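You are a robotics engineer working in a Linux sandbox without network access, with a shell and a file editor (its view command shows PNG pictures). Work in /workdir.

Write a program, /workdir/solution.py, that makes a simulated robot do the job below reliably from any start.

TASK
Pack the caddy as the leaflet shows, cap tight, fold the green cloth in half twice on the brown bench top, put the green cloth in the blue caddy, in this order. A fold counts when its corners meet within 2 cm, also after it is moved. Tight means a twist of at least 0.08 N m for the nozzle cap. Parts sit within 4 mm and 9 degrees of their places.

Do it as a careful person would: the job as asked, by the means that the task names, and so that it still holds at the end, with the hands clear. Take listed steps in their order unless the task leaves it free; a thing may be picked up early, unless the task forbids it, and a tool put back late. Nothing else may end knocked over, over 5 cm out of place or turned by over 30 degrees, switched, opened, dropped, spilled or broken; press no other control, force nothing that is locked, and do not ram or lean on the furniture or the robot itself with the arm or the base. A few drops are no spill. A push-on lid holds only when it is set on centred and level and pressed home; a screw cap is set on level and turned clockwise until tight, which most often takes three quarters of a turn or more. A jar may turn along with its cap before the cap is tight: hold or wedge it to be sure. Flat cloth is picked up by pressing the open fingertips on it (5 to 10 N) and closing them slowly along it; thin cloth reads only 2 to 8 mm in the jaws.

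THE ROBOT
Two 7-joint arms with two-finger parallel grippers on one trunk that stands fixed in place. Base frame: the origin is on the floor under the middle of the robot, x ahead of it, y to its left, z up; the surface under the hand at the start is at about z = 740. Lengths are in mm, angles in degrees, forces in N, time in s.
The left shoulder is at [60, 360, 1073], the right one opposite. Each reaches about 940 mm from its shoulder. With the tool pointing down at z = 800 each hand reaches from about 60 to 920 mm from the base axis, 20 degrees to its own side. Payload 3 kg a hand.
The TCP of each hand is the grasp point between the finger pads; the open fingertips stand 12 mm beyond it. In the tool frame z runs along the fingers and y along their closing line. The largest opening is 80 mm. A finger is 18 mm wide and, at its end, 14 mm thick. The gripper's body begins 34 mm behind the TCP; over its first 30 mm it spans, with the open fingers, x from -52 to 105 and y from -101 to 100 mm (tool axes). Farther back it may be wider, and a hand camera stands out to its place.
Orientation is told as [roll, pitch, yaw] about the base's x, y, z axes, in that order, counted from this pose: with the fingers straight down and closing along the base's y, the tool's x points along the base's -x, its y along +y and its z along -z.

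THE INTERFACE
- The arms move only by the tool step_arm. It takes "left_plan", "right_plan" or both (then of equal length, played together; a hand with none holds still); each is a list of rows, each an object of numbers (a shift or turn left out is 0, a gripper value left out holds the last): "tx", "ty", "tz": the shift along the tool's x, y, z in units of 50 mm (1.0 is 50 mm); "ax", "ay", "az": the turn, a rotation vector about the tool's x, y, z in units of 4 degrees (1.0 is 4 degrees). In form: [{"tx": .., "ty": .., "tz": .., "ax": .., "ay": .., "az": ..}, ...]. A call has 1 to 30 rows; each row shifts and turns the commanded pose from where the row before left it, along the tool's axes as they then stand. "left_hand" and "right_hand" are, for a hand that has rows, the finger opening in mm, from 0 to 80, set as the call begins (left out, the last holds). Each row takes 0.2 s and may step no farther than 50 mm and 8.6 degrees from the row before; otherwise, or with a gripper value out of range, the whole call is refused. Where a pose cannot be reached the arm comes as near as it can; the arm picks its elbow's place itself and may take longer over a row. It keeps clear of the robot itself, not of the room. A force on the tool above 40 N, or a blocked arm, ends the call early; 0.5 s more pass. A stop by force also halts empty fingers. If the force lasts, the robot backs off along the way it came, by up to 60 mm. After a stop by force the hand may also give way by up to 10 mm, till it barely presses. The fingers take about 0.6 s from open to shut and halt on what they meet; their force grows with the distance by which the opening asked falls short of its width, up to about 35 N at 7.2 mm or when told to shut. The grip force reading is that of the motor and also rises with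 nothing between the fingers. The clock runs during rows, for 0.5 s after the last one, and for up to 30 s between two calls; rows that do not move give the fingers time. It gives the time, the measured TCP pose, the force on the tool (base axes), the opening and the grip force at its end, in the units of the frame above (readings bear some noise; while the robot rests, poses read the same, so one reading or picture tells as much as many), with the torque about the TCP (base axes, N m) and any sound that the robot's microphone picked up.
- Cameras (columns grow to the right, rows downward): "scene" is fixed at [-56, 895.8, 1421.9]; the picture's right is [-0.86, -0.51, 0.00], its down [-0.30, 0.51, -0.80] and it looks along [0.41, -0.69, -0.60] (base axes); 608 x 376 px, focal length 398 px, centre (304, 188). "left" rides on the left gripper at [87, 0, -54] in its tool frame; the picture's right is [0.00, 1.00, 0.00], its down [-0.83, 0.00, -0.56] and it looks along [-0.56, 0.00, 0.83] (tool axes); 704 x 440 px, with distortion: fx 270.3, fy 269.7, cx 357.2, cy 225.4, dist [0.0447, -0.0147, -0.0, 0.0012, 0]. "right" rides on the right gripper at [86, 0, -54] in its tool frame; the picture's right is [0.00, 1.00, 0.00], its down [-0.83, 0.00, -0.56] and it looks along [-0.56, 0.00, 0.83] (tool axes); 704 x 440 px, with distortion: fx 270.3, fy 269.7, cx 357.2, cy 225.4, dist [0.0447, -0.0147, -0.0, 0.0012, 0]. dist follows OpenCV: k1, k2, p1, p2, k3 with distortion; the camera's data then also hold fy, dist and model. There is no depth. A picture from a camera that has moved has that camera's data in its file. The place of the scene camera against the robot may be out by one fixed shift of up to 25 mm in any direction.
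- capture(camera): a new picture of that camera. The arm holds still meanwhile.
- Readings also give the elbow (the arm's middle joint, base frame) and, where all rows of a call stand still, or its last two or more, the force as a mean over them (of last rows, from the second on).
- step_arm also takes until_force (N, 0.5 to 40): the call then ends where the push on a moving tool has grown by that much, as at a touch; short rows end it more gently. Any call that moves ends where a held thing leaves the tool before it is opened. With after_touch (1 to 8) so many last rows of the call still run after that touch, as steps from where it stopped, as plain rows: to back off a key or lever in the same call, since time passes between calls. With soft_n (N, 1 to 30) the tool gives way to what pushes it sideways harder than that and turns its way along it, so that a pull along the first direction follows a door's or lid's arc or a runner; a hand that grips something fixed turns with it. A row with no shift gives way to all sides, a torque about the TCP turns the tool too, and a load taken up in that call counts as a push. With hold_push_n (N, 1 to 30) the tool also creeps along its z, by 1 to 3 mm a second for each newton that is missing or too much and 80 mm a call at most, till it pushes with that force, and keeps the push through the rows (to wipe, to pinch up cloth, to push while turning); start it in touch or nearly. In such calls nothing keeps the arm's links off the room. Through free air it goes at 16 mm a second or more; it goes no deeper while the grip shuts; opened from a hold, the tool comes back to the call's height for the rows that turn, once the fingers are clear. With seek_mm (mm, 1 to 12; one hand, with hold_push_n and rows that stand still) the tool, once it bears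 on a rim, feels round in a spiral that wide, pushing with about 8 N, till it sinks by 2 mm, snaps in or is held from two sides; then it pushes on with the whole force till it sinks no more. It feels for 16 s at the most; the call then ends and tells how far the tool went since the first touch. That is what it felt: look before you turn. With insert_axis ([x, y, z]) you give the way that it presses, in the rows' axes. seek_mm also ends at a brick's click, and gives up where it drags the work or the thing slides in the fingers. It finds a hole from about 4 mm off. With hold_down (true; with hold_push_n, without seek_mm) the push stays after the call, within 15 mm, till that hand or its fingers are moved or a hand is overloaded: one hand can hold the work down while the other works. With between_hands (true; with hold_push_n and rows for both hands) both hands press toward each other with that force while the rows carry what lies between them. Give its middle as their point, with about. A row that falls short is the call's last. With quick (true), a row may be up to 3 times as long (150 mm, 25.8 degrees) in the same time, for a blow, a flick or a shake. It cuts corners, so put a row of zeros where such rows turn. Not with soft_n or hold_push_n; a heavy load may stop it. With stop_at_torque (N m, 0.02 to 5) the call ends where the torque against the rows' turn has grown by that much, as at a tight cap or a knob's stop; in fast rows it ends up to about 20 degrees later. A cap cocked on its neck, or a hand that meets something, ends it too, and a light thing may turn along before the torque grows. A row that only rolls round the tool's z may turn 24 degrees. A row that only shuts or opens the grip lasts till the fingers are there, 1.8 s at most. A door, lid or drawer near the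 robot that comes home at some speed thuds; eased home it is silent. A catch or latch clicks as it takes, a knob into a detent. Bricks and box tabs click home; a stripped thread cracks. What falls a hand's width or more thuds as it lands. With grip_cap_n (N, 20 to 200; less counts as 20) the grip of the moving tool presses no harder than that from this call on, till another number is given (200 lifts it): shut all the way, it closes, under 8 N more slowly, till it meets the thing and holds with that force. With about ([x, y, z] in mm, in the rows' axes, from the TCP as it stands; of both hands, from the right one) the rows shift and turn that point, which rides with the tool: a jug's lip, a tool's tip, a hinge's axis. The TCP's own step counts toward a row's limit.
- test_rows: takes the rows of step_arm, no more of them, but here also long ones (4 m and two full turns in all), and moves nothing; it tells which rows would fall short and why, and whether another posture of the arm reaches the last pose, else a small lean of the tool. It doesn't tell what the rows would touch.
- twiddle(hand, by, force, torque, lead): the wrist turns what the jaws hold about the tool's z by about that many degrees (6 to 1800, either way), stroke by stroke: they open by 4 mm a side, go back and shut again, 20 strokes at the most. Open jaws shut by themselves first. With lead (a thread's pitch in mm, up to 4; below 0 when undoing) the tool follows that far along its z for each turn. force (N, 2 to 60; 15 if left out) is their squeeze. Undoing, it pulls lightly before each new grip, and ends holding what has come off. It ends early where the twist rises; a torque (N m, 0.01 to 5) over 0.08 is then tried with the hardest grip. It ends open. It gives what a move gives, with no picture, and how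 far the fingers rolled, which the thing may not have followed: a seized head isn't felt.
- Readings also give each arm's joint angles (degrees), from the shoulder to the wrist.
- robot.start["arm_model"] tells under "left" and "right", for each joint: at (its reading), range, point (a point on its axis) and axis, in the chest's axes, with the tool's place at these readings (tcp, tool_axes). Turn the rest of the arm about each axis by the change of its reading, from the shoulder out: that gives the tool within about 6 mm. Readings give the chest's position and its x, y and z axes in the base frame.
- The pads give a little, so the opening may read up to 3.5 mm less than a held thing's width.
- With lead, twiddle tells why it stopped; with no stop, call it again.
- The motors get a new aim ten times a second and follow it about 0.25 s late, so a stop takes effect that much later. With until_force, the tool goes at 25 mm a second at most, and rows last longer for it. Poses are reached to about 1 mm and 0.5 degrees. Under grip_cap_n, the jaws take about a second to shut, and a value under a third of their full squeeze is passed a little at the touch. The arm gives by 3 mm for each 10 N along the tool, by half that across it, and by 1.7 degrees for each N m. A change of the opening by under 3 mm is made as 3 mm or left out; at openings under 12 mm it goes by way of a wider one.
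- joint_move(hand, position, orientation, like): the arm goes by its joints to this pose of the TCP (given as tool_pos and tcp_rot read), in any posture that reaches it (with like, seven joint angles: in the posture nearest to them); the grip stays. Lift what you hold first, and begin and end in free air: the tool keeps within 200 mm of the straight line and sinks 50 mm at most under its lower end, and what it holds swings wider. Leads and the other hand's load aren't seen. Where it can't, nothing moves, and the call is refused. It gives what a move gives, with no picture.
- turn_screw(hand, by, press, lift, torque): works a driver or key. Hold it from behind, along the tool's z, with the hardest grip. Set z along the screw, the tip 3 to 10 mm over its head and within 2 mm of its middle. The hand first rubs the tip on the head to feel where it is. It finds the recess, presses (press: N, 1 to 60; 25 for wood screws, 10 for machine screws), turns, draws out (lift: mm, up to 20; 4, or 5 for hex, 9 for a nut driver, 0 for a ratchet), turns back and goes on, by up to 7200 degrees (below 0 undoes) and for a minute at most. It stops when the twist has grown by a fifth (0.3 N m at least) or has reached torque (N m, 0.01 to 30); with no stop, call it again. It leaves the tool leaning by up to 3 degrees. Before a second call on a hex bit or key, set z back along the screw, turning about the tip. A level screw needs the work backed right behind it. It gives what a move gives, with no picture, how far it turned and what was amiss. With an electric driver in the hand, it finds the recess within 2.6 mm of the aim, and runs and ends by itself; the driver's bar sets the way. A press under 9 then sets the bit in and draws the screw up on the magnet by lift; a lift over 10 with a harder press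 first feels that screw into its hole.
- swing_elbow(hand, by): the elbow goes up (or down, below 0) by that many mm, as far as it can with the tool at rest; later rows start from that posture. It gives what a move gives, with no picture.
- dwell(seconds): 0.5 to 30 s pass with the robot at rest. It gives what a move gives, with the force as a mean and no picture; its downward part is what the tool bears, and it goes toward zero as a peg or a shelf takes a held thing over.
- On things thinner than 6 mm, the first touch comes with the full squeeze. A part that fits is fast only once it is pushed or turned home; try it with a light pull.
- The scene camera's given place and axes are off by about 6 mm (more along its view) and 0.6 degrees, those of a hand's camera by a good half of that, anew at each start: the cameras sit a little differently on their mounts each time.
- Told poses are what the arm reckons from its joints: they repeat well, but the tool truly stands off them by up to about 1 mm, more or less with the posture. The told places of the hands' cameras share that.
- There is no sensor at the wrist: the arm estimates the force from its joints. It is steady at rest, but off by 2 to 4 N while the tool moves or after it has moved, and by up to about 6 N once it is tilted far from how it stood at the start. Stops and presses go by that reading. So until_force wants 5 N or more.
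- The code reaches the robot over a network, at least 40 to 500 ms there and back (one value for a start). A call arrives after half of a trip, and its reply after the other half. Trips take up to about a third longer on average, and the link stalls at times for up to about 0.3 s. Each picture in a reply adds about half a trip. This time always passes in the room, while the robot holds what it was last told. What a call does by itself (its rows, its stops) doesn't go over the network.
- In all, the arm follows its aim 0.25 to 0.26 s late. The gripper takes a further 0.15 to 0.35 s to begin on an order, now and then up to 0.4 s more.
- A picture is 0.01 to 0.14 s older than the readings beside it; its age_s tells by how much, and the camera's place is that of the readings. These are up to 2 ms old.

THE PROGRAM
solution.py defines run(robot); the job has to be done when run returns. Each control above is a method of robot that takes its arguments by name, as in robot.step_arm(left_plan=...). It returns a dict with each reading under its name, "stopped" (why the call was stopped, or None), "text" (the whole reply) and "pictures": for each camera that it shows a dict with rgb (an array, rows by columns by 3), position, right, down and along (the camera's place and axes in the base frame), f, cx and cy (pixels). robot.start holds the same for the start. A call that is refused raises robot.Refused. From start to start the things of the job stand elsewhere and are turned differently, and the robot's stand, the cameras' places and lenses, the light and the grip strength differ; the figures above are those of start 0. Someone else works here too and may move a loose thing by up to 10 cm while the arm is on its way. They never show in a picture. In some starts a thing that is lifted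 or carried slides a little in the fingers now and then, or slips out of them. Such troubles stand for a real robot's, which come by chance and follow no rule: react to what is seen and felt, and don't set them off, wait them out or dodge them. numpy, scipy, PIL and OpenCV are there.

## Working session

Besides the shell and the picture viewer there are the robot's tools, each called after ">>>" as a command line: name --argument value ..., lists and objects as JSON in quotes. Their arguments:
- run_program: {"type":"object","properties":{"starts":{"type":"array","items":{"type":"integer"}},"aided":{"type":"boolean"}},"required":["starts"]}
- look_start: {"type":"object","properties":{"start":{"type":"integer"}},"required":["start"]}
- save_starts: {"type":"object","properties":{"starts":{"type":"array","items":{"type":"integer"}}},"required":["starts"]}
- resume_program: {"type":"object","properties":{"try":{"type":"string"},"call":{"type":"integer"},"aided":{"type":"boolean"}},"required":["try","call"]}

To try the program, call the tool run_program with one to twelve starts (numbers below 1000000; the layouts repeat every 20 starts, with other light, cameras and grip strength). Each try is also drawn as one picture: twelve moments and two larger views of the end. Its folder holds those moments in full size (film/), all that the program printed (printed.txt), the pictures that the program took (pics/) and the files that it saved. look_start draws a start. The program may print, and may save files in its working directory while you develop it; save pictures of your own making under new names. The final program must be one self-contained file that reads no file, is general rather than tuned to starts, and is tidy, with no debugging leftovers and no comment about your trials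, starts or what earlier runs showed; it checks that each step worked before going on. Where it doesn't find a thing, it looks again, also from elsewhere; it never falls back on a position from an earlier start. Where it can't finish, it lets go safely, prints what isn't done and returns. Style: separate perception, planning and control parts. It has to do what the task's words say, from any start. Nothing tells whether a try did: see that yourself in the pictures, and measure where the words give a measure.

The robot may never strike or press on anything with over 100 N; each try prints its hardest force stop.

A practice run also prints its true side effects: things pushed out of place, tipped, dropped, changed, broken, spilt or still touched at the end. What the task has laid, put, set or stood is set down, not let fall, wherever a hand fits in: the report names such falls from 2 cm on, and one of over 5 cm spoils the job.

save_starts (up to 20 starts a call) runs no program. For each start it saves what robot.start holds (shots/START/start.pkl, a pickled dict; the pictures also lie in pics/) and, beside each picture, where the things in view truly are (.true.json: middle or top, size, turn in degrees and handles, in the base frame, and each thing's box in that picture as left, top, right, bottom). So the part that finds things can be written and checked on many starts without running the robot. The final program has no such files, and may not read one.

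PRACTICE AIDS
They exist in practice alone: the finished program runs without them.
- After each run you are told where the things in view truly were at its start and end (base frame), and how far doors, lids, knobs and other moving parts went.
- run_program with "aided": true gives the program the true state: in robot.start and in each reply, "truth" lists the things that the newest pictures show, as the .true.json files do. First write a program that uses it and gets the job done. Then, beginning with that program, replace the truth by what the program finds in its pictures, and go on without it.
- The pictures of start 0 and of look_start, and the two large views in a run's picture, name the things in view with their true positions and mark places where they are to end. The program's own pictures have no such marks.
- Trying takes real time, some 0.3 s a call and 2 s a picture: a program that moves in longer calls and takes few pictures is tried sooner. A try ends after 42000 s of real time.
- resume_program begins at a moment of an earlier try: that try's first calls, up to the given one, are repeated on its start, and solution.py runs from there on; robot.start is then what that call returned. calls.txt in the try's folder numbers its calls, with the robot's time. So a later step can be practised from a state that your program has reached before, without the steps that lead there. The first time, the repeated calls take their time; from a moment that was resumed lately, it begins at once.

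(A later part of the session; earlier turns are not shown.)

```bash
cd /workdir && wc -l src/*.py && cat mk.sh && cat src/d_two_hands.py
```

```text
   102 src/a_geometry.py
   236 src/b_models.py
   431 src/c_perception.py
   118 src/c_sight.py
   345 src/d_planning.py
   196 src/d_two_hands.py
   142 src/e_control.py
   298 src/f_packing.py
   270 src/g_folding.py
    14 src/z_run.py
  2152 total
#!/bin/bash
# mk.sh [dev files...]: build solution.py
cd /workdir; (cat src/[a-z]_*.py; for f in "$@"; do cat dev/$f.py; done) > solution.py; python3 -m py_compile solution.py


SIDE = {"right": -1, "left": 1}
OVERHANG = 29.0
INSET = 22.0
SPREAD = 3.0
FOLD_LEANS = {"right": (45, 57), "left": (45, 34, 25)}
STOW_LEANS = {"right": (30, 24, 18), "left": (45, 50)}
ARMS_APART = 135.0
GENTLE_REACH = 385.0  # nearer to its shoulder than this, an arm cannot press gently

Duet = namedtuple("Duet", "cost routes label")
Figure = namedtuple("Figure", "label options")
Shove = namedtuple("Shove", "cost hand route after")
Option = namedtuple("Option", "cost way")


def neighbours(bench):
    """Points round the room that things on the next bench may take up."""
    x, y, z = np.mgrid[70:600:14, 45:300:14, 0:150:14].reshape(3, -1)
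    top = np.where(x < 260, 70, 140)
    shell = (z == top) | ((z < top) & ((y == 45) | (x == 70))) | ((z > 70) & (x == 266))
    return np.c_[x + bench.near, y + bench.left, z + BENCH][shell]


def hem_up(hand, lean):
    """Tool axes for holding an edge that runs along y from its end, with the wrist leaning outward."""
    return tool_axes(90 * SIDE[hand], -lean)


def lift_and_lay(pinch, end, swing):
    """From a pinch on the sheet's middle line: up till both halves hang, turned by the swing, and down toward +y."""
    half, R = SHEET[1] / 2 + 2, turn(UP, swing) @ pinch.R
    laying = ((-half - 20, half + 22, 0), (20 - half, half - 8, 0), (10 - half / 2, half / 2 + 8, 4), (-27, 47, 8),
              (0, 25, 8), (0, 55, 8), (5, 135, 0))
    return ([aloft(pinch), pinch + UP * 80, pinch, pinch.at_height(BENCH + half + 25)]
            + [Pose(end + (0, y, BENCH + z), turn(X, -lean) @ R) for y, z, lean in laying])


def to_overhang(hand, bench, y, height):
    """Sideways onto cloth that hangs over the near edge, one finger above it and one below.

    The nearer the edge is to the robot, the less the wrist may stand toward it.
    """
    side = SIDE[hand]
    slant = 9 if hand == "left" else np.interp(bench.near, (245, 295, 345), (4, 7.5, 9))
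    tool = Pose((bench.near - 36 + 2 * slant, y, BENCH + height),
                turn(UP, side * slant) @ turn(X, -side * 70) @ tool_axes(0))
    above = tool + (0, side * 66, 95)
    return [aloft(above), above, tool + Y * side * 62, tool]


def peel(hand, clamp, lean, steps, spread=0):
    """From the clamp, steps (ahead, up, share of the turn that brings the hem up, share of a yaw that eases it)."""
    ease = 30 * (hand == "right")
    return [Pose(clamp.p + (x, SIDE[hand] * spread * share, z),
                 turn(UP, ease * yaw) @ blend(clamp.R, hem_up(hand, lean), share)) for x, z, share, yaw in steps]


def wipe_off(tool, onward):
    """With the fingers a little open: lays the hem over, and goes up."""
    end = Pose(tool.p + onward * 50, turn(np.cross(UP, onward), -10) @ tool.R)
    return [end, end + UP * 30, Pose(tool.p + UP * 130, end.R)]


def fold_over(hand, clamp, lean, pull):
    """The strip's near end in an arc to its far end; at first the whole strip is drawn nearer by the pull."""
    steps = ((0, 82, 0, 0), (35, 88, 0.3, 0.7), (95, 110, 1, 1), (175, 160, 1, 0.8), (290, 80, 1, 0.2), (350, 18, 1, 0))
    way = [pose + X * -pull for pose in peel(hand, clamp, lean, steps, SPREAD)]
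    return way + wipe_off(way[-1], X)[::2]


def carry_over(hand, clamp, lean, place):
    """The packet lifted till it hangs, and laid toward the robot with this hand's end along a place's y."""
    way = peel(hand, clamp, 45, ((0, 82, 0, 0), (35, 90, 0.3, 0.7), (100, 130, 1, 1), (160, 245, 1, 0.8)))
    laying = ((95, 251), (108, 205), (85, 180), (25, 114), (-30, 56), (-55, 32), (-95, 32), (-100, 64), (-40, 170))
    return way + [place @ Pose((x, 0, z), hem_up(hand, lean)) for x, z in laying]


def shove_way(press, swing, goal, inside):
    """Fingers pressed on the cloth turn it by the swing, if need be farther inside the bench, and draw it to a goal."""
    stop = Pose(goal + X * np.clip(press.p[0] - goal[0], 0, inside)).at_height(press.p[2]).p
    overshoot = np.clip(swing / 30, -3, 3)
    way = [Pose(press.p + (stop - press.p) * share, turn(UP, (swing + overshoot) * share) @ press.R)
           for share in np.arange(1, 7) / 6]
    end = Pose(goal, turn(UP, swing) @ press.R).at_height(press.p[2])
    return [aloft(press), press + UP * 80, press + UP * 8, *way, end, aloft(end)]


class ClothPlanner:
    """Finds ways for one arm, or for both together, to work on the cloth."""

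    def __init__(self, arms, states, scene, bench):
        self.arms, self.states, self.bench, self.caddy = arms, states, bench, scene.poses["caddy"]
        self.obstacles = Obstacles(scene.clouds() + [neighbours(bench)], self.caddy)

    def routes(self, hand, options, opening):
        """For each option, the routes in which the hand and the arm keep off the obstacles."""
        found = self.arms[hand].routes([option.way for option in options], *self.states[hand])
        for option, routes in zip(options, found):
            poses = (pose for a, b in zip(option.way[1:], option.way[2:]) for pose in a.steps_to(b, 60, 30)) if routes else ()
            cost = option.cost + crowding(self.obstacles.least_gap(hand_shape(opening), poses))
            yield [route._replace(cost=route.cost + cost) for route in routes
                   if cost < np.inf and self.obstacles.arm_gap(route.bones) > 0]

    def duets(self, figures, opening):
        """The best pairs of routes, each from the options of one figure, in which the arms keep apart."""
        routes = {hand: self.routes(hand, [option for figure in figures for option in figure.options[hand]], opening)
                  for hand in HANDS}
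        pairs, shape = [], hand_shape(opening)
        for figure in figures:
            rights, lefts = (by_cost(route for _ in figure.options[hand] for route in next(routes[hand]))[:24]
                             for hand in HANDS)
            for right, left in itertools.product(rights, lefts):
                gap = norm(right.bones[:, :, None] - left.bones[:, None], axis=3).min()
                if gap > ARMS_APART:
                    cost = right.cost + left.cost + max(190 - gap, 0) / 2
                    pairs.append(Duet(cost, {"right": right, "left": left}, figure.label))

        @functools.lru_cache(None)
        def hands_apart(*ways):
            return min(shape.distance(a.inverse() @ b @ shape.points).min() for a, b in zip(*ways))

        def closeness(duet):
            return crowding(hands_apart(*(tuple(route.way) for route in duet.routes.values())) - 4)

        return by_cost(duet._replace(cost=duet.cost + closeness(duet))
                       for duet in by_cost(pairs)[:150] if closeness(duet) < np.inf)

    def first_fold(self, cloth):
        """Both hands pinch the sheet's long middle line; it ends along x, to the left of the free edges."""
        along, figures = unit(cloth.middle_of(1) - cloth.middle_of(-1)), []
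        pinches = {hand: cloth.middle_of(SIDE[hand]) - along * SIDE[hand] * 20 + UP * (BENCH + 25) for hand in HANDS}
        span, swing = norm(pinches["left"] - pinches["right"]), -heading(along)
        x = max(self.bench.near + 210, 480)
        for dx, dy in ((20 * (x < 500), 0), (0, 0), (20, 35)):
            crease = vec(x + dx, self.caddy.p[1] + 355 + dy, 0)
            figures.append(Figure(None, {hand: [
                Option(abs(tilt) / 8, lift_and_lay(Pose(pinches[hand], tool_axes(yaw - swing, tilt)),
                                                   crease + X * SIDE[hand] * span / 2, swing))
                for yaw in (0, 180) for tilt in (0, -15, 15, -28, 28)] for hand in HANDS}))
        return self.duets(figures, 50)

    def second_fold(self, ends, roughly=False):
        """For each pair of y at which the strip's near corners may lie."""
        figures = []
        for (right, left), pull in itertools.product(ends, (0, 35, 70)[:1 + 2 * (self.bench.near > 320)]):
            ways = self.clamps(right, left, 7)
            figures.append(Figure((right, left), {hand: [
                Option(abs(lean - 45) / 5 + pull / 40, way + fold_over(hand, way[-1], lean, pull))
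                for lean in FOLD_LEANS[hand]] for hand, way in ways.items()}))
        return self.duets(figures, 18)

    def stowing(self, ends, roughly=False):
        """For each pair of y at which the packet's near corners may lie."""
        figures = []
        for (right, left), shift, rise in itertools.product(ends, (12, 7, 17)[:1 if roughly else 3], (6, 0)[:2 - roughly]):
            ways, half = self.clamps(right, left, 9), (left - right) / 2 - INSET
            places = {hand: self.caddy @ Pose(COMPARTMENT + (0, shift + SIDE[hand] * half, rise)) for hand in HANDS}
            figures.append(Figure((right, left), {hand: [
                Option(k + rise / 6, way + carry_over(hand, way[-1], lean, places[hand]))
                for k, lean in enumerate(STOW_LEANS[hand])] for hand, way in ways.items()}))
        return self.duets(figures, 18)

    def clamps(self, right, left, height):
        return {"right": to_overhang("right", self.bench, right + INSET, height),
                "left": to_overhang("left", self.bench, left - INSET, height)}

    def edge_places(self):
        """Pairs of y between which the folded cloth could hang over the near edge."""
        return [(left - PACKET[1], left) for left in np.arange(self.caddy.p[1] + 390, self.bench.left - 30, 15)]

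    def shoves(self, cloth, swing, goal, presses):
        """Routes, best first, in which one hand turns the cloth by the swing and takes its centre to the goal.

        presses: where the fingers may press, as (cost, pose) from the cloth's centre with x ahead.
        Where no arm can do it all at once, the routes do half of it.
        """
        frame, inside = Pose(cloth.centre, turn(UP, heading(cloth.ahead))), 55 * (abs(swing) > 30)
        swings, found = [swing] + [swing - 360 * np.sign(swing)] * int(abs(swing) > 150), []
        for share, penalty in ((1, 0), (0.5, 35)):
            end = goal if share == 1 else (frame.p + goal + X * inside) / 2
            for (hand, arm), angle in itertools.product(self.arms.items(), np.multiply(swings, share)):
                after, options = Pose(end, turn(UP, angle) @ frame.R), []
                for (cost, spot), flip, tilt in itertools.product(presses, (0, 180), (0, -18, 18)):
                    press = frame @ spot @ Pose(UP * (BENCH + 16 + abs(tilt) / 9), tool_axes(flip, tilt))
                    way = shove_way(press, angle, after @ spot.p, inside)
                    places = np.array([pose.p for pose in way])
                    if (norm(flat(places - arm.shoulder), axis=1).min() > GENTLE_REACH
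                            and places[:, 0].min() > self.bench.near + 45):
                        options.append(Option(cost + penalty + abs(tilt) / 3, way))
                found += [Shove(route.cost, hand, route, after)
                          for routes in self.routes(hand, options, 78) for route in routes] if options else []
            if any(shove.cost < 45 for shove in found):
                break
        return by_cost(found)
```

```bash
cd /workdir && cat src/g_folding.py src/z_run.py
```

```text
# ======================================================================================
# The job: the cloth
# ======================================================================================

CALIBRATION = (((-60, 200, 330), -60, (0, 30, 0)), ((100, 130, 330), -90, (30, 30, 0)))
LANDING = 22.0
STRIP_PRESSES = [(abs(x + 30) / 8, Pose(X * x)) for x in (-30, -70, 10)]
PACKET_PRESSES = [(abs(x) / 3, Pose(X * x, turn(UP, 90))) for x in (0, -20)]


class Folder:
    """Folds the cloth in half twice on the bench, and lays it in the caddy.

    The first fold is made by the middle line. Folded cloth cannot be pinched from above: it is slid
    a little over the bench's edge, and both hands clamp it there.
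    """

    def __init__(self, body, scene):
        self.body, self.scene, self.bench = body, scene, None
        self.centre, self.ahead, self.folds, self.stowed = None, X, 0, False
        self.edge_places, self.shoves = {}, 0

    def planner(self):
        states = {hand: (self.body.joints(hand), self.body.aim[hand]) for hand in HANDS}
        return ClothPlanner(self.body.arms, states, self.scene, self.bench)

    def prepare(self):
        """Finds how the left camera sits, and the bench's edges."""
        body, scene, caddy = self.body, self.scene, self.scene.poses["caddy"]
        body.park("right")
        body.grip(["left"], 80, rest=0)
        views = [body.look_from("left", caddy.p + eye, yaw, caddy.p + target) for eye, yaw, target in CALIBRATION]
        mount, seen, quality = calibrate(views, caddy, scene.bodies("caddy", "leaflet"))
        if quality < 0.45:
            self.find_caddy()
            raise Trouble("the caddy is not where it was")
        body.mounts["left"] = mount
        spot = caddy.p + (-20, 440, 0)
        self.bench = TopView([body.look_from("left", spot + UP * 450, -90, spot)], BENCH).bench(seen)
        self.centre = flat(caddy.p) + (70, 390, 0)

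    def find_caddy(self):
        """Looks whether the caddy still stands where it did, and follows it if not."""
        body, scene = self.body, self.scene
        spot = scene.poses["caddy"] @ COMPARTMENT
        view = body.look_from("right", spot + (-60, 0, 380), 0, spot)
        body.park("right")
        seen, quality = scene.refit("caddy", view)
        if quality < 0.5:
            seen, quality = find_caddy(view)
        if quality < 0.5:
            raise Trouble("the caddy is not to be seen")
        scene.shift_caddy(seen)

    def find_cloth(self):
        """Looks from above, and from elsewhere till the whole cloth is in the picture."""
        self.body.park("right")
        height, spot = (470, 400, 330)[self.folds], self.centre + UP * BENCH - X * 60 * (self.folds > 0)
        for yaw, rise in ((-90, 0), (-90, 60), (0, 60), (-45, 100)):
            view = self.body.look_from("left", spot - direction(yaw) * 35 + UP * min(height + rise, 520), yaw, spot)
            top = TopView([view], BENCH + 2 + self.folds)
            with contextlib.suppress(Trouble):
                outline, cut = top.cloth_outline(self.bench)
                cloth = Cloth(top, outline, self.ahead, self.bench)
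                spot = cloth.centre + UP * BENCH
                if cut.sum() < 12:
                    self.centre, self.ahead = cloth.centre, cloth.ahead
                    return cloth
        raise Trouble("the cloth is not to be seen as a whole")

    def confirm(self, cloth, hand, place):
        """Just before the hand meets the cloth at a place: it must lie as it did."""
        if not TopView([self.body.look(hand)], BENCH + 2 + self.folds).agrees(cloth.top, place):
            raise Trouble("the cloth is not where it was")

    def begin(self, duets, what):
        """Takes both hands to the start of the best duet that the arms enter, and gives its ways."""
        for k, duet in enumerate(duets[:6]):
            try:
                for hand in reversed(HANDS):
                    self.body.enter(hand, duet.routes[hand] if k == 0 else duet.routes[hand]._replace(by_rows=False))
                return {hand: route.way for hand, route in duet.routes.items()}
            except Trouble:
                self.body.park("right")
        raise Trouble(f"the arms find no way to {what}")

    def play(self, ways, first, last=None, **options):
        self.body.move({hand: way[first:last] for hand, way in ways.items()}, **options)

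    def touch_down(self, hand):
        if not self.body.go(hand, self.body.aim[hand].at_height(BENCH + 6), length=1.5, until_force=5):
            raise Trouble("the fingers did not meet the bench")

    def empty_hands(self):
        return [hand for hand in HANDS if self.body.opening(hand) < 1]

    def check_hold(self):
        if self.empty_hands():
            raise Slipped("the cloth is not in both hands")

    def shove(self, cloth, swing, goal, presses):
        """Presses the open fingers on the cloth and slides it."""
        body, shoves = self.body, self.planner().shoves(cloth, swing, goal, presses)
        self.shoves += 1
        if not shoves:
            raise Trouble("the arms find no way to slide the cloth")
        hand = shoves[0].hand
        shoves = [shove for shove in shoves if shove.hand == hand]
        body.park("left" if hand == "right" else "right")
        shove = shoves[body.enter_any(hand, [shove.route for shove in shoves])]
        way = shove.route.way
        body.go(hand, way[1], opening=78, length=35)
        self.confirm(cloth, hand, way[2].p)
        body.go(hand, way[2], length=25)
        self.touch_down(hand)
        press = body.aim[hand]
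        self.centre, self.ahead = shove.after.p, shove.after.R[:, 0]
        body.go(hand, press, press, *(pose.at_height(press.p[2]) for pose in way[3:-1]), length=14, hold_push_n=6)
        body.withdraw(hand, aloft(body.aim[hand]))

    def fold_sheet(self, cloth):
        body, duets = self.body, self.planner().first_fold(cloth)
        if (not duets or duets[0].cost > 70) and self.shoves < 2:
            goal = vec(max(self.bench.near + 235, 480), self.scene.poses["caddy"].p[1] + 355, 0)
            toward = turn(UP, heading(goal - cloth.centre) - heading(cloth.ahead))
            return self.shove(cloth, 0, goal, [(abs(x - 60) / 8, Pose(R=toward) @ Pose(X * x)) for x in (60, 0, 110)])
        ways = self.begin(duets, "fold the cloth")
        self.play(ways, 1, 2, opening=50, length=35)
        self.confirm(cloth, "left", ways["left"][2].p)
        self.play(ways, 2, 3, length=25)
        hands = HANDS
        for _ in range(3):
            for hand in hands:
                self.touch_down(hand)
            body.grip(hands, 0, rest=3, hold_push_n=8)
            hands = self.empty_hands()
            if not hands:
                break
            body.move({hand: [body.aim[hand] + UP * 12] for hand in hands})
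            body.grip(hands, 60, rest=1)
        else:
            raise Trouble("the fingers did not pinch the cloth")
        self.play(ways, 3, 5, length=30, rest=2)
        self.check_hold()
        self.play(ways, 5, 9, length=20)
        body.grip(HANDS, 60, rest=1)
        self.play(ways, 9)
        self.ahead, self.centre = X, flat(sum(way[8].p for way in ways.values()) / 2) - Y * STRIP[1] / 2

    def clamp_overhang(self, cloth, end, plan, presses):
        """Clamps an end of the cloth with both hands and gives their ways; or, if it isn't ready, slides it there."""
        planner = self.planner()
        right, left = (cloth.corners[end, -end * SIDE[hand]] for hand in HANDS)
        misses, slack = self.bench.near - OVERHANG - vec(right[0], left[0]), 1 + max(self.shoves - 1, 0) / 2
        if abs(misses.mean() + 1) < 4 * slack and np.abs(misses).max() < 7 * slack:
            duets = plan(planner, [(right[1], left[1])])
            if duets and (duets[0].cost < self.edge_places.get(end, duets[0]).cost + 15 or self.shoves > 2):
                return self.clamp(cloth, duets)
        if end not in self.edge_places:
            duets = plan(planner, planner.edge_places(), roughly=True)
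            if not duets:
                raise Trouble("the arms find no place to take the cloth at the edge")
            self.edge_places[end] = duets[0]
        swing = wrap(heading(X * -end) - cloth.heading_at(end))
        goal = vec(self.bench.near - OVERHANG, np.mean(self.edge_places[end].label), 0)
        self.shove(cloth, swing, goal + turn(UP, swing) @ (cloth.centre - cloth.middle_of(end)), presses)

    def clamp(self, cloth, duets):
        body, ways = self.body, self.begin(duets, "take the cloth at the edge")
        self.play(ways, 1, 2, opening=80, length=30)
        self.confirm(cloth, "right", ways["right"][3].p + X * 100)
        self.play(ways, 2, 3, length=16)
        self.play(ways, 3, 4, length=20)
        body.grip(HANDS, 0, rest=3)
        if self.empty_hands():
            body.grip(HANDS, 80)
            body.move({hand: way[2::-1] for hand, way in ways.items()}, length=20)
            self.shoves = 0
            raise Trouble("the fingers did not close on the cloth's end")
        return ways

    def far_corners(self):
        """The strip's far corners, seen from the hands that hold its other end above it."""
        body = self.body
        fingers = [(finger_shape(round(body.opening(hand))), body.pose(hand)) for hand in HANDS]
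        views = [body.look(hand).among([other]) for hand, other in zip(HANDS, reversed(fingers))]
        outline, cut = TopView(views, BENCH + 3).cloth_outline(self.bench)
        outline = outline[~cut & (outline[:, 0] > max(pose.p[0] for _, pose in fingers) + 15)]
        if len(outline) < 100:
            raise Trouble("the cloth's far end is not to be seen")
        return {hand: corner(outline, X, Y * SIDE[hand]) for hand in HANDS}

    def fold_strip(self, cloth):
        body, ways = self.body, self.clamp_overhang(cloth, -1, ClothPlanner.second_fold, STRIP_PRESSES)
        if not ways:
            return
        hems = {hand: way[3].p[0] - cloth.corners[-1, SIDE[hand]][0] for hand, way in ways.items()}
        span = ways["left"][9].p[1] - ways["right"][9].p[1]
        self.play(ways, 4, 9, length=22)
        self.check_hold()
        landing, onward = {hand: way[9] for hand, way in ways.items()}, X
        for short, height in ((8, 30), (0, 25)):
            with contextlib.suppress(Trouble):
                far = self.far_corners()
                skew = heading(far["left"] - far["right"]) - 90
                onward, across = turn(UP, np.clip(skew, -8, 8))[:, :2].T
                if norm(flat(far["right"] - landing["right"].p)) < 90:
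                    first = far["right"] + across * (INSET - SPREAD)
                    landing = {hand: Pose(first + across * span * (hand == "left") - onward * (hems[hand] + LANDING),
                                          turn(UP, heading(onward)) @ way[9].R) for hand, way in ways.items()}
            body.move({hand: [(pose + onward * -short).at_height(BENCH + height)] for hand, pose in landing.items()},
                      length=18, rest=1)
        body.grip(HANDS, 18, rest=1)
        body.move({hand: wipe_off(body.aim[hand], onward) for hand in HANDS}, length=15)
        self.ahead, self.centre = onward, flat(sum(pose.p for pose in landing.values()) / 2) - onward * 60

    def stow(self, cloth):
        if not self.shoves:
            self.find_caddy()
        body, ways = self.body, self.clamp_overhang(cloth, 1, ClothPlanner.stowing, PACKET_PRESSES)
        if not ways:
            return
        self.play(ways, 4, 9, length=24, rest=2)
        self.check_hold()
        self.play(ways, 9, 14, length=20, rest=1)
        for hand in HANDS:
            body.grip([hand], 18, rest=1)
        self.centre = flat(self.scene.poses["caddy"] @ COMPARTMENT)
        self.play(ways, 14, length=15)

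    def in_caddy(self, cloth):
        places = self.scene.poses["caddy"].inverse() @ list(cloth.corners.values()) - COMPARTMENT
        return (np.abs(places[:, :2]) < (135, 117)).all()

    def step(self):
        """Looks how the cloth lies, and does the next thing that is needed."""
        if not self.bench:
            self.prepare()
        cloth = self.find_cloth()
        folds = [k for k, size in enumerate((SHEET, STRIP, PACKET)) if cloth.measures(size)]
        if not folds:
            raise Trouble("the cloth does not lie flat")
        if folds[0] != self.folds:
            self.folds, self.shoves = folds[0], 0
        self.stowed = self.folds == 2 and self.in_caddy(cloth)
        if not self.stowed:
            (self.fold_sheet, self.fold_strip, self.stow)[self.folds](cloth)

    def recover(self):
        """Lets go of the cloth just above the bench, and takes the hands into free air."""
        body = self.body
        body.grip(HANDS, 60)
        for hand in HANDS:
            body.withdraw(hand, aloft(body.aim[hand]))

    def run(self):
        """True once the cloth shows folded twice in the caddy."""
        troubles = 0
        for _ in range(22):
            try:
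                self.step()
            except Trouble as trouble:
                print("Cloth:", trouble)
                troubles += 1
                with contextlib.suppress(Trouble):
                    self.recover()
            if self.stowed or troubles > 5:
                break
        return self.stowed


def run(robot):
    body, scene = Body(robot), Scene()
    packer, folder = Packer(body, scene), Folder(body, scene)
    if not packer.run():
        print("Not done: packing the caddy (" + ", ".join(packer.undone()) + "), folding the cloth, stowing it.")
    elif not folder.run():
        print("Not done:", "folding the cloth, stowing it." if folder.folds < 2 else "stowing the cloth.")
    else:
        print("Done.")
    for hand in HANDS:
        with contextlib.suppress(Trouble):
            body.park(hand)
```

```bash
cd /workdir && cat src/a_geometry.py src/d_planning.py
```

```text
"""Pack the caddy as the leaflet shows, fold the green cloth in half twice and lay it in the caddy.

Parts: geometry, models, perception, planning, control, and the job itself.
Lengths are in mm, angles in degrees, places in the base frame.
"""
import contextlib
import copy
import functools
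import itertools
from collections import namedtuple

import cv2
import numpy as np
from scipy.spatial import ConvexHull, cKDTree
from scipy.spatial.transform import Rotation

# ======================================================================================
# Geometry
# ======================================================================================

X, Y, UP = np.eye(3)
TOOL_DOWN = np.diag([-1.0, 1.0, -1.0])
norm = np.linalg.norm


def vec(*values):
    return np.array(values, float)


def unit(v):
    return v / np.maximum(norm(v, axis=-1, keepdims=True), 1e-9)


def flat(v):
    return np.asarray(v, float) * [1, 1, 0]


def heading(v):
    return np.degrees(np.arctan2(v[1], v[0]))


def direction(angle):
    return vec(np.cos(np.radians(angle)), np.sin(np.radians(angle)), 0)


def wrap(angle, period=360):
    return (angle + period / 2) % period - period / 2


def rotation(vector):
    """Matrix of a rotation vector given in degrees."""
    return cv2.Rodrigues(np.radians(np.asarray(vector, float)))[0]


def rotation_vector(matrix):
    return np.degrees(cv2.Rodrigues(matrix)[0].ravel())


def turn(axis, angle):
    return rotation(unit(axis) * angle)


def blend(first, second, share):
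    return first @ rotation(rotation_vector(first.T @ second) * share)


def tool_axes(yaw, tilt=0):
    """Fingers down at this yaw; a positive tilt leans the wrist toward the camera's side."""
    return turn(UP, yaw) @ TOOL_DOWN @ turn(Y, -tilt)


class Pose:
    """A place p and axes R (as columns). `a @ b` chains two poses or carries points."""

    def __init__(self, p=(0, 0, 0), R=np.eye(3)):
        self.p, self.R = np.array(p, float), R

    def __matmul__(self, other):
        if isinstance(other, Pose):
            return Pose(self.p + self.R @ other.p, self.R @ other.R)
        return self.p + np.asarray(other, float) @ self.R.T

    def __add__(self, shift):
        return Pose(self.p + shift, self.R)

    def inverse(self):
        return Pose(-self.p @ self.R, self.R.T)

    def back(self, distance):
        return self + self.R[:, 2] * -distance

    def at_height(self, z):
        return self + UP * (z - self.p[2])

    def toward(self, other, share):
        return Pose(self.p + (other.p - self.p) * share, blend(self.R, other.R, share))

    def steps_to(self, other, length, angle):
        """Poses up to the other one, no more than this length and angle apart."""
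        count = max(norm(other.p - self.p) / length, norm(rotation_vector(self.R.T @ other.R)) / angle, 1)
        count = int(np.ceil(count))
        return [self.toward(other, k / count) for k in range(1, count + 1)]

# ======================================================================================
# Planning
# ======================================================================================

HANDS = ("right", "left")
WRIST = 207.0
CRUISE = 1050.0
PARKING = {"right": (480, -280, CRUISE), "left": (480, 680, CRUISE)}
BENCH_CLUTTER = 165.0
EASY_POSTURE, EASY_RANGE = vec(0, 20, 0, 110, 0, 75, -45), vec(60, 70, 65, 70, 130, 75, 150)

Route = namedtuple("Route", "cost way joints bones by_rows")


def stacked(ways, length=30, angle=8):
    """Ways of equally many poses, cut into equally many short steps: places, axes, and the poses' steps."""
    p = np.array([[pose.p for pose in way] for way in ways])
    R = np.array([[pose.R for pose in way] for way in ways])
    places, axes, marks = [p[:, 0]], [R[:, 0]], [0]
    for k in range(1, p.shape[1]):
        shift = p[:, k] - p[:, k - 1]
        twist = Rotation.from_matrix(R[:, k - 1].transpose(0, 2, 1) @ R[:, k]).as_rotvec()
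        count = int(max(norm(shift, axis=1).max() / length, np.degrees(norm(twist, axis=1).max()) / angle)) + 1
        for share in np.arange(1, count + 1) / count:
            places.append(p[:, k - 1] + shift * share)
            axes.append(R[:, k - 1] @ Rotation.from_rotvec(twist * share).as_matrix())
        marks.append(len(places) - 1)
    return np.array(places), np.array(axes), marks


class Arm:
    """An arm's kinematics, for many postures at a time."""

    def __init__(self, start, hand):
        model = start["arm_model"][hand]
        chest = Pose(start["chest position"], np.array(start["chest axes"]).T)
        self.at = np.array(model["at"])
        self.low, self.high = np.array(model["range"]).T
        self.points, self.axes = chest @ model["point"], unit(np.array(model["axis"])) @ chest.R.T
        self.tool = chest @ Pose(model["tcp"], np.array(model["tool_axes"]).T)
        self.shoulder = self.points[1]
        self.cross = np.array([np.cross(np.eye(3), axis) for axis in self.axes])

    def chain(self, joints):
        """The tool's places and axes, and the joints' points and axes."""
        angle = np.radians(joints - self.at).T[..., None, None]
        turns = np.eye(3) + np.sin(angle) * self.cross[:, None] + (1 - np.cos(angle)) * (self.cross @ self.cross)[:, None]
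        R, shift, points, axes = np.broadcast_to(np.eye(3), turns[0].shape), 0, [], []
        for point, axis, one in zip(self.points, self.axes, turns):
            points.append(R @ point + shift)
            axes.append(R @ axis)
            R = R @ one
            shift = points[-1] - R @ point
        return R @ self.tool.p + shift, R @ self.tool.R, np.stack(points, 1), np.stack(axes, 1)

    def correction(self, joints, p, R, free, damping=1e-4):
        """The least change of the free joints toward the poses, and how far off they are."""
        place, frame, points, axes = self.chain(joints)
        twist = np.cross(frame, R, axis=1).sum(2) / 2
        past = np.einsum("nij,nij->n", frame, R) < 1
        twist[past] = unit(twist[past] + 1e-6)
        error = np.hstack([(p - place) / 500, twist])
        slopes = np.concatenate([np.cross(axes, place[:, None] - points) / 500, axes], 2) * free[..., None]
        pull = np.linalg.solve(slopes.transpose(0, 2, 1) @ slopes + damping * np.eye(6), error[..., None])
        return np.degrees((slopes @ pull)[..., 0]), np.abs(error).max(1)

    def postures(self, p, R):
        """Various postures that reach each of the poses, and the pose that each belongs to."""
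        seeds = np.array([(-0.7 * swing, 25, swing, 125, roll, 50, 0)
                          for swing in (0, -20, 20, -40, 40, -65, 65) for roll in (0, 110, -110)], float)
        owner = np.repeat(np.arange(len(p)), len(seeds))
        p, R, joints = p[owner], R[owner], np.tile(seeds, (len(p), 1))
        joints[:, 0] += heading((p - WRIST * R[..., 2] - self.shoulder).T)
        joints[:, 6] = wrap(heading(np.einsum("nij,ni->jn", self.chain(joints)[1], R[..., 0])) + 45) - 45
        free = np.tile(np.arange(7) != 2, (len(p), 1))
        for _ in range(16):
            change, error = self.correction(joints, p, R, free, 5e-4)
            change *= 30 / np.maximum(np.abs(change).max(1, keepdims=True), 30)
            joints = np.clip(joints + change, self.low, self.high)
        good = error < 2e-3
        keep = np.unique(np.c_[owner, (joints / 8).round()][good], axis=0, return_index=True)[1]
        return joints[good][keep], owner[good][keep]

    def bones(self, joints):
        """Points along the arm's middle line, from its foot to the hand."""
        place, frame, points, _ = self.chain(joints)
        knots = [points[:, 0] - UP * 300, points[:, 0], points[:, 3], points[:, 4]]
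        line = [a + (b - a) * share for a, b in zip(knots, knots[1:]) for share in (0, 0.25, 0.5, 0.75)]
        return np.stack(line + [points[:, 4], place - frame[..., 2] * WRIST, place - frame[..., 2] * 140], 1)

    def follow(self, joints, places, axes):
        """How the joints go when rows lead the tool through the poses, and how awkward that is."""
        path, stuck, lost = [], 0, False
        for p, R in zip(places, axes):
            free = np.ones(joints.shape, bool)
            for _ in range(3):
                change, error = self.correction(joints, p, R, free)
                free &= (joints + change > self.low) & (joints + change < self.high)
                joints = np.clip(joints + change, self.low, self.high)
            camera = p + R @ vec(100, 0, -68) - self.shoulder
            lost = lost | (error > 6e-3) | (norm(camera[:, :2], axis=1) < 116)
            stuck = stuck + ~free.all(1)
            path.append(joints)
        path = np.array(path)
        margin = np.minimum(np.minimum(path - self.low, self.high - path).min((0, 2)), 25)
        speed = np.abs(np.diff(path, axis=0, prepend=path[:1])).max((0, 2))
        elbow = self.chain(path[::3].reshape(-1, 7))[2][:, 3, 2].reshape(-1, len(joints)).min(0)
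        twisted = np.maximum(np.abs(path - EASY_POSTURE) - EASY_RANGE, 0).sum(2).max(0)
        cost = (twisted / 4 + 2 * stuck + 2 * np.maximum(12 - margin, 0) + 0.2 * (25 - margin) + 0.7 * np.maximum(speed - 15, 0)
                + np.maximum(1200 - elbow, 0) / 15 + np.maximum(50 - path[..., 3].min(0), 0) / 2)
        return path, np.where(lost, np.inf, cost)

    def routes(self, ways, now, tool, by_rows_only=False):
        """For each way, the postures to go it in, best first; entered by rows from the present one, or by joints."""
        places, axes, marks = stacked(ways)
        lead = stacked([[tool, way[0]] for way in ways])
        path, entry = self.follow(np.tile(now, (len(ways), 1)), *lead[:2])
        joints, owner, entry = path[-1], np.arange(len(ways)), entry / 4
        if not by_rows_only:
            others, owners = self.postures(places[0], axes[0])
            joints, owner = np.vstack([joints, others]), np.concatenate([owner, owners])
            entry = np.concatenate([entry, 2 + np.abs(others[:, 2]) / 30 + np.abs(others - now).max(1) / 100])
        path, cost = self.follow(joints, places[:, owner], axes[:, owner])
        cost, found = cost + entry, [[] for _ in ways]
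        for k in np.argsort(cost)[:np.isfinite(cost).sum()]:
            if len(found[owner[k]]) < 8:
                bones = self.bones(path[marks, k])
                found[owner[k]].append(Route(cost[k], ways[owner[k]], joints[k], bones, k < len(ways)))
        return found

    def strain(self, pose):
        """A quick guess at how awkward a pose is for the arm."""
        reach = pose.back(WRIST).p - self.shoulder
        return max(380 - norm(reach), norm(reach) - 720, 0) / 10


class Obstacles:
    """Points on everything that the hand and arm must keep off."""

    def __init__(self, clouds, caddy):
        self.points, self.into_caddy = np.vstack(clouds), caddy.inverse()
        self.tree = cKDTree(self.points)

    def gap(self, shape, pose, floor=True):
        """The room between a shape and the obstacles, counted up to 20 mm; a level top may be all but touched."""
        gap, into = 20.0, pose.inverse()
        for solid in shape.solids:
            corners = pose @ solid.corners
            low, high = corners.min(0) - gap, corners.max(0) + gap
            near = self.points[self.points[:, 2] > low[2] + (gap - 0.7) * (solid.colour == "pad")]
            gap = solid.distance(into @ near[((near > low) & (near < high)).all(1)]).min(initial=gap)
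            if floor:
                x, y, z = (self.into_caddy @ corners).T
                height = (z - FLOOR * ((np.abs(x) < 125) & (np.abs(y) < 142))).min()
                gap = min(gap, height + 7 if height > 0.3 else -1)
            if gap < 0:
                break
        return gap

    def least_gap(self, shape, poses):
        """The least room over the poses, leaving the bench aside."""
        gap = 20.0
        for pose in poses:
            if gap >= 0 and self.tree.query(pose @ shape.points, distance_upper_bound=40)[0].min() < 40:
                gap = min(gap, self.gap(shape, pose, floor=False))
        return gap

    def arm_gap(self, bones):
        points = bones[:, 8:14].reshape(-1, 3)
        return min(self.tree.query(points)[0].min(), points[:, 2].min() - BENCH) - 65


def crowding(gap):
    return np.inf if gap < 2 else max(11 - gap, 0) ** 2 / 8


Stance = namedtuple("Stance", "cost frame tool opening")
Transfer = namedtuple("Transfer", "cost grasp pick place route")

STAND_OFF = 70
DEAD_END = 120


def by_cost(options):
    return sorted(options, key=lambda option: option.cost)


def hub(pose):
    """Free air from which to begin a way."""
    wrist = pose.back(WRIST).p
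    return pose.at_height(CRUISE) + X * (np.clip(wrist[0], 450, 580) - wrist[0])


def aloft(tool, load=None):
    """The tool raised till it, and the points of its load, clear all that stands on the bench."""
    points = hand_shape(80).corners if load is None else np.vstack([hand_shape(80).corners, load])
    return tool + UP * max(BENCH + BENCH_CLUTTER - (tool @ points)[:, 2].min(), 0)


def way_in(tool):
    return [aloft(tool.back(STAND_OFF)), tool.back(STAND_OFF), tool]


def way_out(tool):
    return [tool.back(45), aloft(tool.back(45)), hub(tool.back(45))]


def load_of(part, grasp):
    return grasp.pose.inverse() @ part.shape.corners


def makeshift_grasps(part, rest):
    """Any grasps, from above, in which the pads meet the resting part on opposite sides."""
    points, found = rest @ part.shape.points, []
    top = points[:, 2].max()
    heights = {max(top - depth, BENCH + 13.5) for depth in (15, 8, -3, -6)}
    for yaw, tilt, side, z in itertools.product(range(0, 360, 10), (0, 15, -15, 30, -30), (0, 4, -4), heights):
        tool = Pose(rest @ part.heart, tool_axes(yaw, tilt)).at_height(z) @ Pose(X * side)
        x, y, depth = (tool.inverse() @ points).T
        pad, core = (np.abs(x) < 9) & (depth < 12), (np.abs(x) < 7) & (depth < 10.5)
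        if core.sum() < 10 or np.ptp(y[pad]) > min(np.ptp(y[core]) + 1.2, 66):
            continue
        low, high = y[core].min(), y[core].max()
        first, second = (np.c_[x, depth][core & (np.abs(y - end) < 0.8)] for end in (low, high))
        if norm(first[:, None] - second, axis=2).min() < 0.35 * (high - low):
            cost = 3 + abs(side) / 2 + max(z + 15 - top, 0) / 4
            found.append(Grasp(rest.inverse() @ tool @ Pose(Y * (low + high) / 2), high - low, cost, True))
    return found


class PartPlanner:
    """Finds how one arm can take a part from one place to another."""

    def __init__(self, arm, joints, tool, obstacles, part, failed=()):
        self.arm, self.joints, self.tool, self.obstacles, self.part = arm, joints, tool, obstacles, part
        self.failed = failed

    def stance(self, frame, grasp, slacks):
        """The hand at a grasp of the part in this frame, opened by the best of the slacks; None without room."""
        tool = frame @ grasp.pose
        if abs(tool.R[2, 1]) > (0.4 if grasp.makeshift else 0.1) or tool.R[2, 2] > 0.1 or self.arm.strain(tool) > 20:
            return None
        best, lean = None, np.degrees(np.arccos(min(-tool.R[2, 2], 1)))
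        shunned = sum(len(tool.steps_to(pose, 25, 25)) == 1 for pose in self.failed)
        for k, slack in enumerate(slacks):
            opening, gap = round(grasp.width + slack), 20
            for pose in (tool, tool.back(22), tool.back(45), tool + UP * 28):
                gap = min(gap, self.obstacles.gap(hand_shape(opening), pose)) if gap >= 2 else gap
            cost = self.arm.strain(tool) + lean / 12 + crowding(gap) + 3 * k + 12 * shunned
            if cost < (best.cost if best else np.inf):
                best = Stance(cost, frame, tool, opening)
            if gap > 7:
                break
        return best

    def stances(self, frame, twins, grasps, slacks):
        """By grasp, the stances in which the hand has room."""
        found = {grasp: [stance for twin in twins if (stance := self.stance(frame @ twin, grasp, slacks))]
                 for grasp in grasps}
        return {grasp: stances for grasp, stances in found.items() if stances}

    def picks(self, rest, grasps=None):
        return self.stances(rest, self.part.twins, self.part.grasps if grasps is None else grasps, (18, 8))

    def places(self, goal, grasps=None):
        return self.stances(goal, self.part.twins, self.part.grasps if grasps is None else grasps, (9,))

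    def makeshift_picks(self, rest):
        picks = self.stances(rest, [Pose()], makeshift_grasps(self.part, rest), (14, 7))
        return dict(sorted(picks.items(), key=lambda item: item[0].cost + item[1][0].cost)[:12])

    @staticmethod
    def pairs(picks, places):
        found = []
        for grasp in places:
            for pick, place in itertools.product(picks.get(grasp, ()), places[grasp]):
                swing = norm(rotation_vector(pick.tool.R.T @ place.tool.R))
                found.append(Transfer(grasp.cost + pick.cost + place.cost + swing / 60, grasp, pick, place, None))
        return by_cost(found)

    def way(self, transfer):
        pick, place, load = transfer.pick.tool, transfer.place.tool, load_of(self.part, transfer.grasp)
        before = way_in(pick)
        return [hub(before[0])] + before + [aloft(pick, load), aloft(place, load), place] + way_out(place)

    def routed(self, transfers, batch=40, batches=5):
        """Those of the transfers that the arm can do, best first."""
        found = []
        for first in range(0, min(len(transfers), batch * batches), batch):
            some = transfers[first:first + batch]
            for transfer, routes in zip(some, self.arm.routes([self.way(t) for t in some], self.joints, self.tool)):
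                route = next((route for route in routes if self.obstacles.arm_gap(route.bones) > 0), None)
                if route:
                    found.append(transfer._replace(cost=transfer.cost + route.cost, route=route))
            if found and min(transfer.cost for transfer in found) < some[-1].cost + 10:
                break
        return by_cost(found)

    def rests_at(self, spot):
        """The ways in which the part can lie at a spot with room all round."""
        stops = [Pose(spot, turn(UP, yaw)) @ rest for rest in self.part.rests for yaw in self.part.yaws(rest, 30)]
        return [stop for stop in stops if self.obstacles.gap(self.part.shape, stop + UP * 4) > 7]

    def direct(self, rest, goal):
        picks = self.picks(rest)
        return self.routed(self.pairs(picks, self.places(goal, picks)))

    def aside(self, rest, spots, goal):
        """Transfers to a free spot from where the part is best taken anew for its goal; their costs count both."""
        picks, places = self.picks(rest), self.places(goal)
        cramped = min((stance.cost for stances in picks.values() for stance in stances), default=np.inf) > 7
        makeshifts = self.makeshift_picks(rest) if cramped else {}
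        options, found = [], []
        for spot in spots:
            for stop in self.rests_at(spot):
                firsts = self.pairs(picks, self.places(stop, picks))[:4]
                twin = max(self.part.twins, key=lambda twin: (stop @ twin).R[2] @ rest.R[2])
                if (stop @ twin).R[2] @ rest.R[2] > 0.7:
                    firsts += self.pairs(makeshifts, self.stances(stop, [twin], makeshifts, (9,)))[:2]
                if firsts:
                    onward = self.pairs(self.picks(stop, places), places)
                    options.append((by_cost(firsts)[0].cost + (onward[0].cost if onward else DEAD_END), firsts, onward))
            if sum(guess < 35 for guess, _, _ in options) > 8:
                break
        for guess, firsts, onward in sorted(options, key=lambda option: option[0])[:30]:
            if len(found) > 3 and found[0].cost < guess + 8:
                break
            firsts = self.routed(firsts)
            onward = self.routed(onward, batches=1) if firsts else []
            extra = onward[0].cost if onward else DEAD_END
            found = by_cost(found + [first._replace(cost=first.cost + extra) for first in firsts])
        return found


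def viewpoint(arm, eye, yaw, target):
    """The tool pose that puts the hand's camera as near to the eye as is comfortable, with the target in sight."""
    eye = np.array(eye, float)
    for _ in range(4):
        slant = np.degrees(np.arctan2((target - eye) @ direction(yaw), eye[2] - target[2]))
        tool = Pose(eye, tool_axes(yaw, np.clip(slant - 25, -34, 25))) @ Pose(-CAMERA)
        reach = flat(tool.back(WRIST).p - arm.shoulder)
        shift = unit(reach) * (np.clip(norm(reach), 350, 660) - norm(reach))
        eye += shift
    return tool + shift
```

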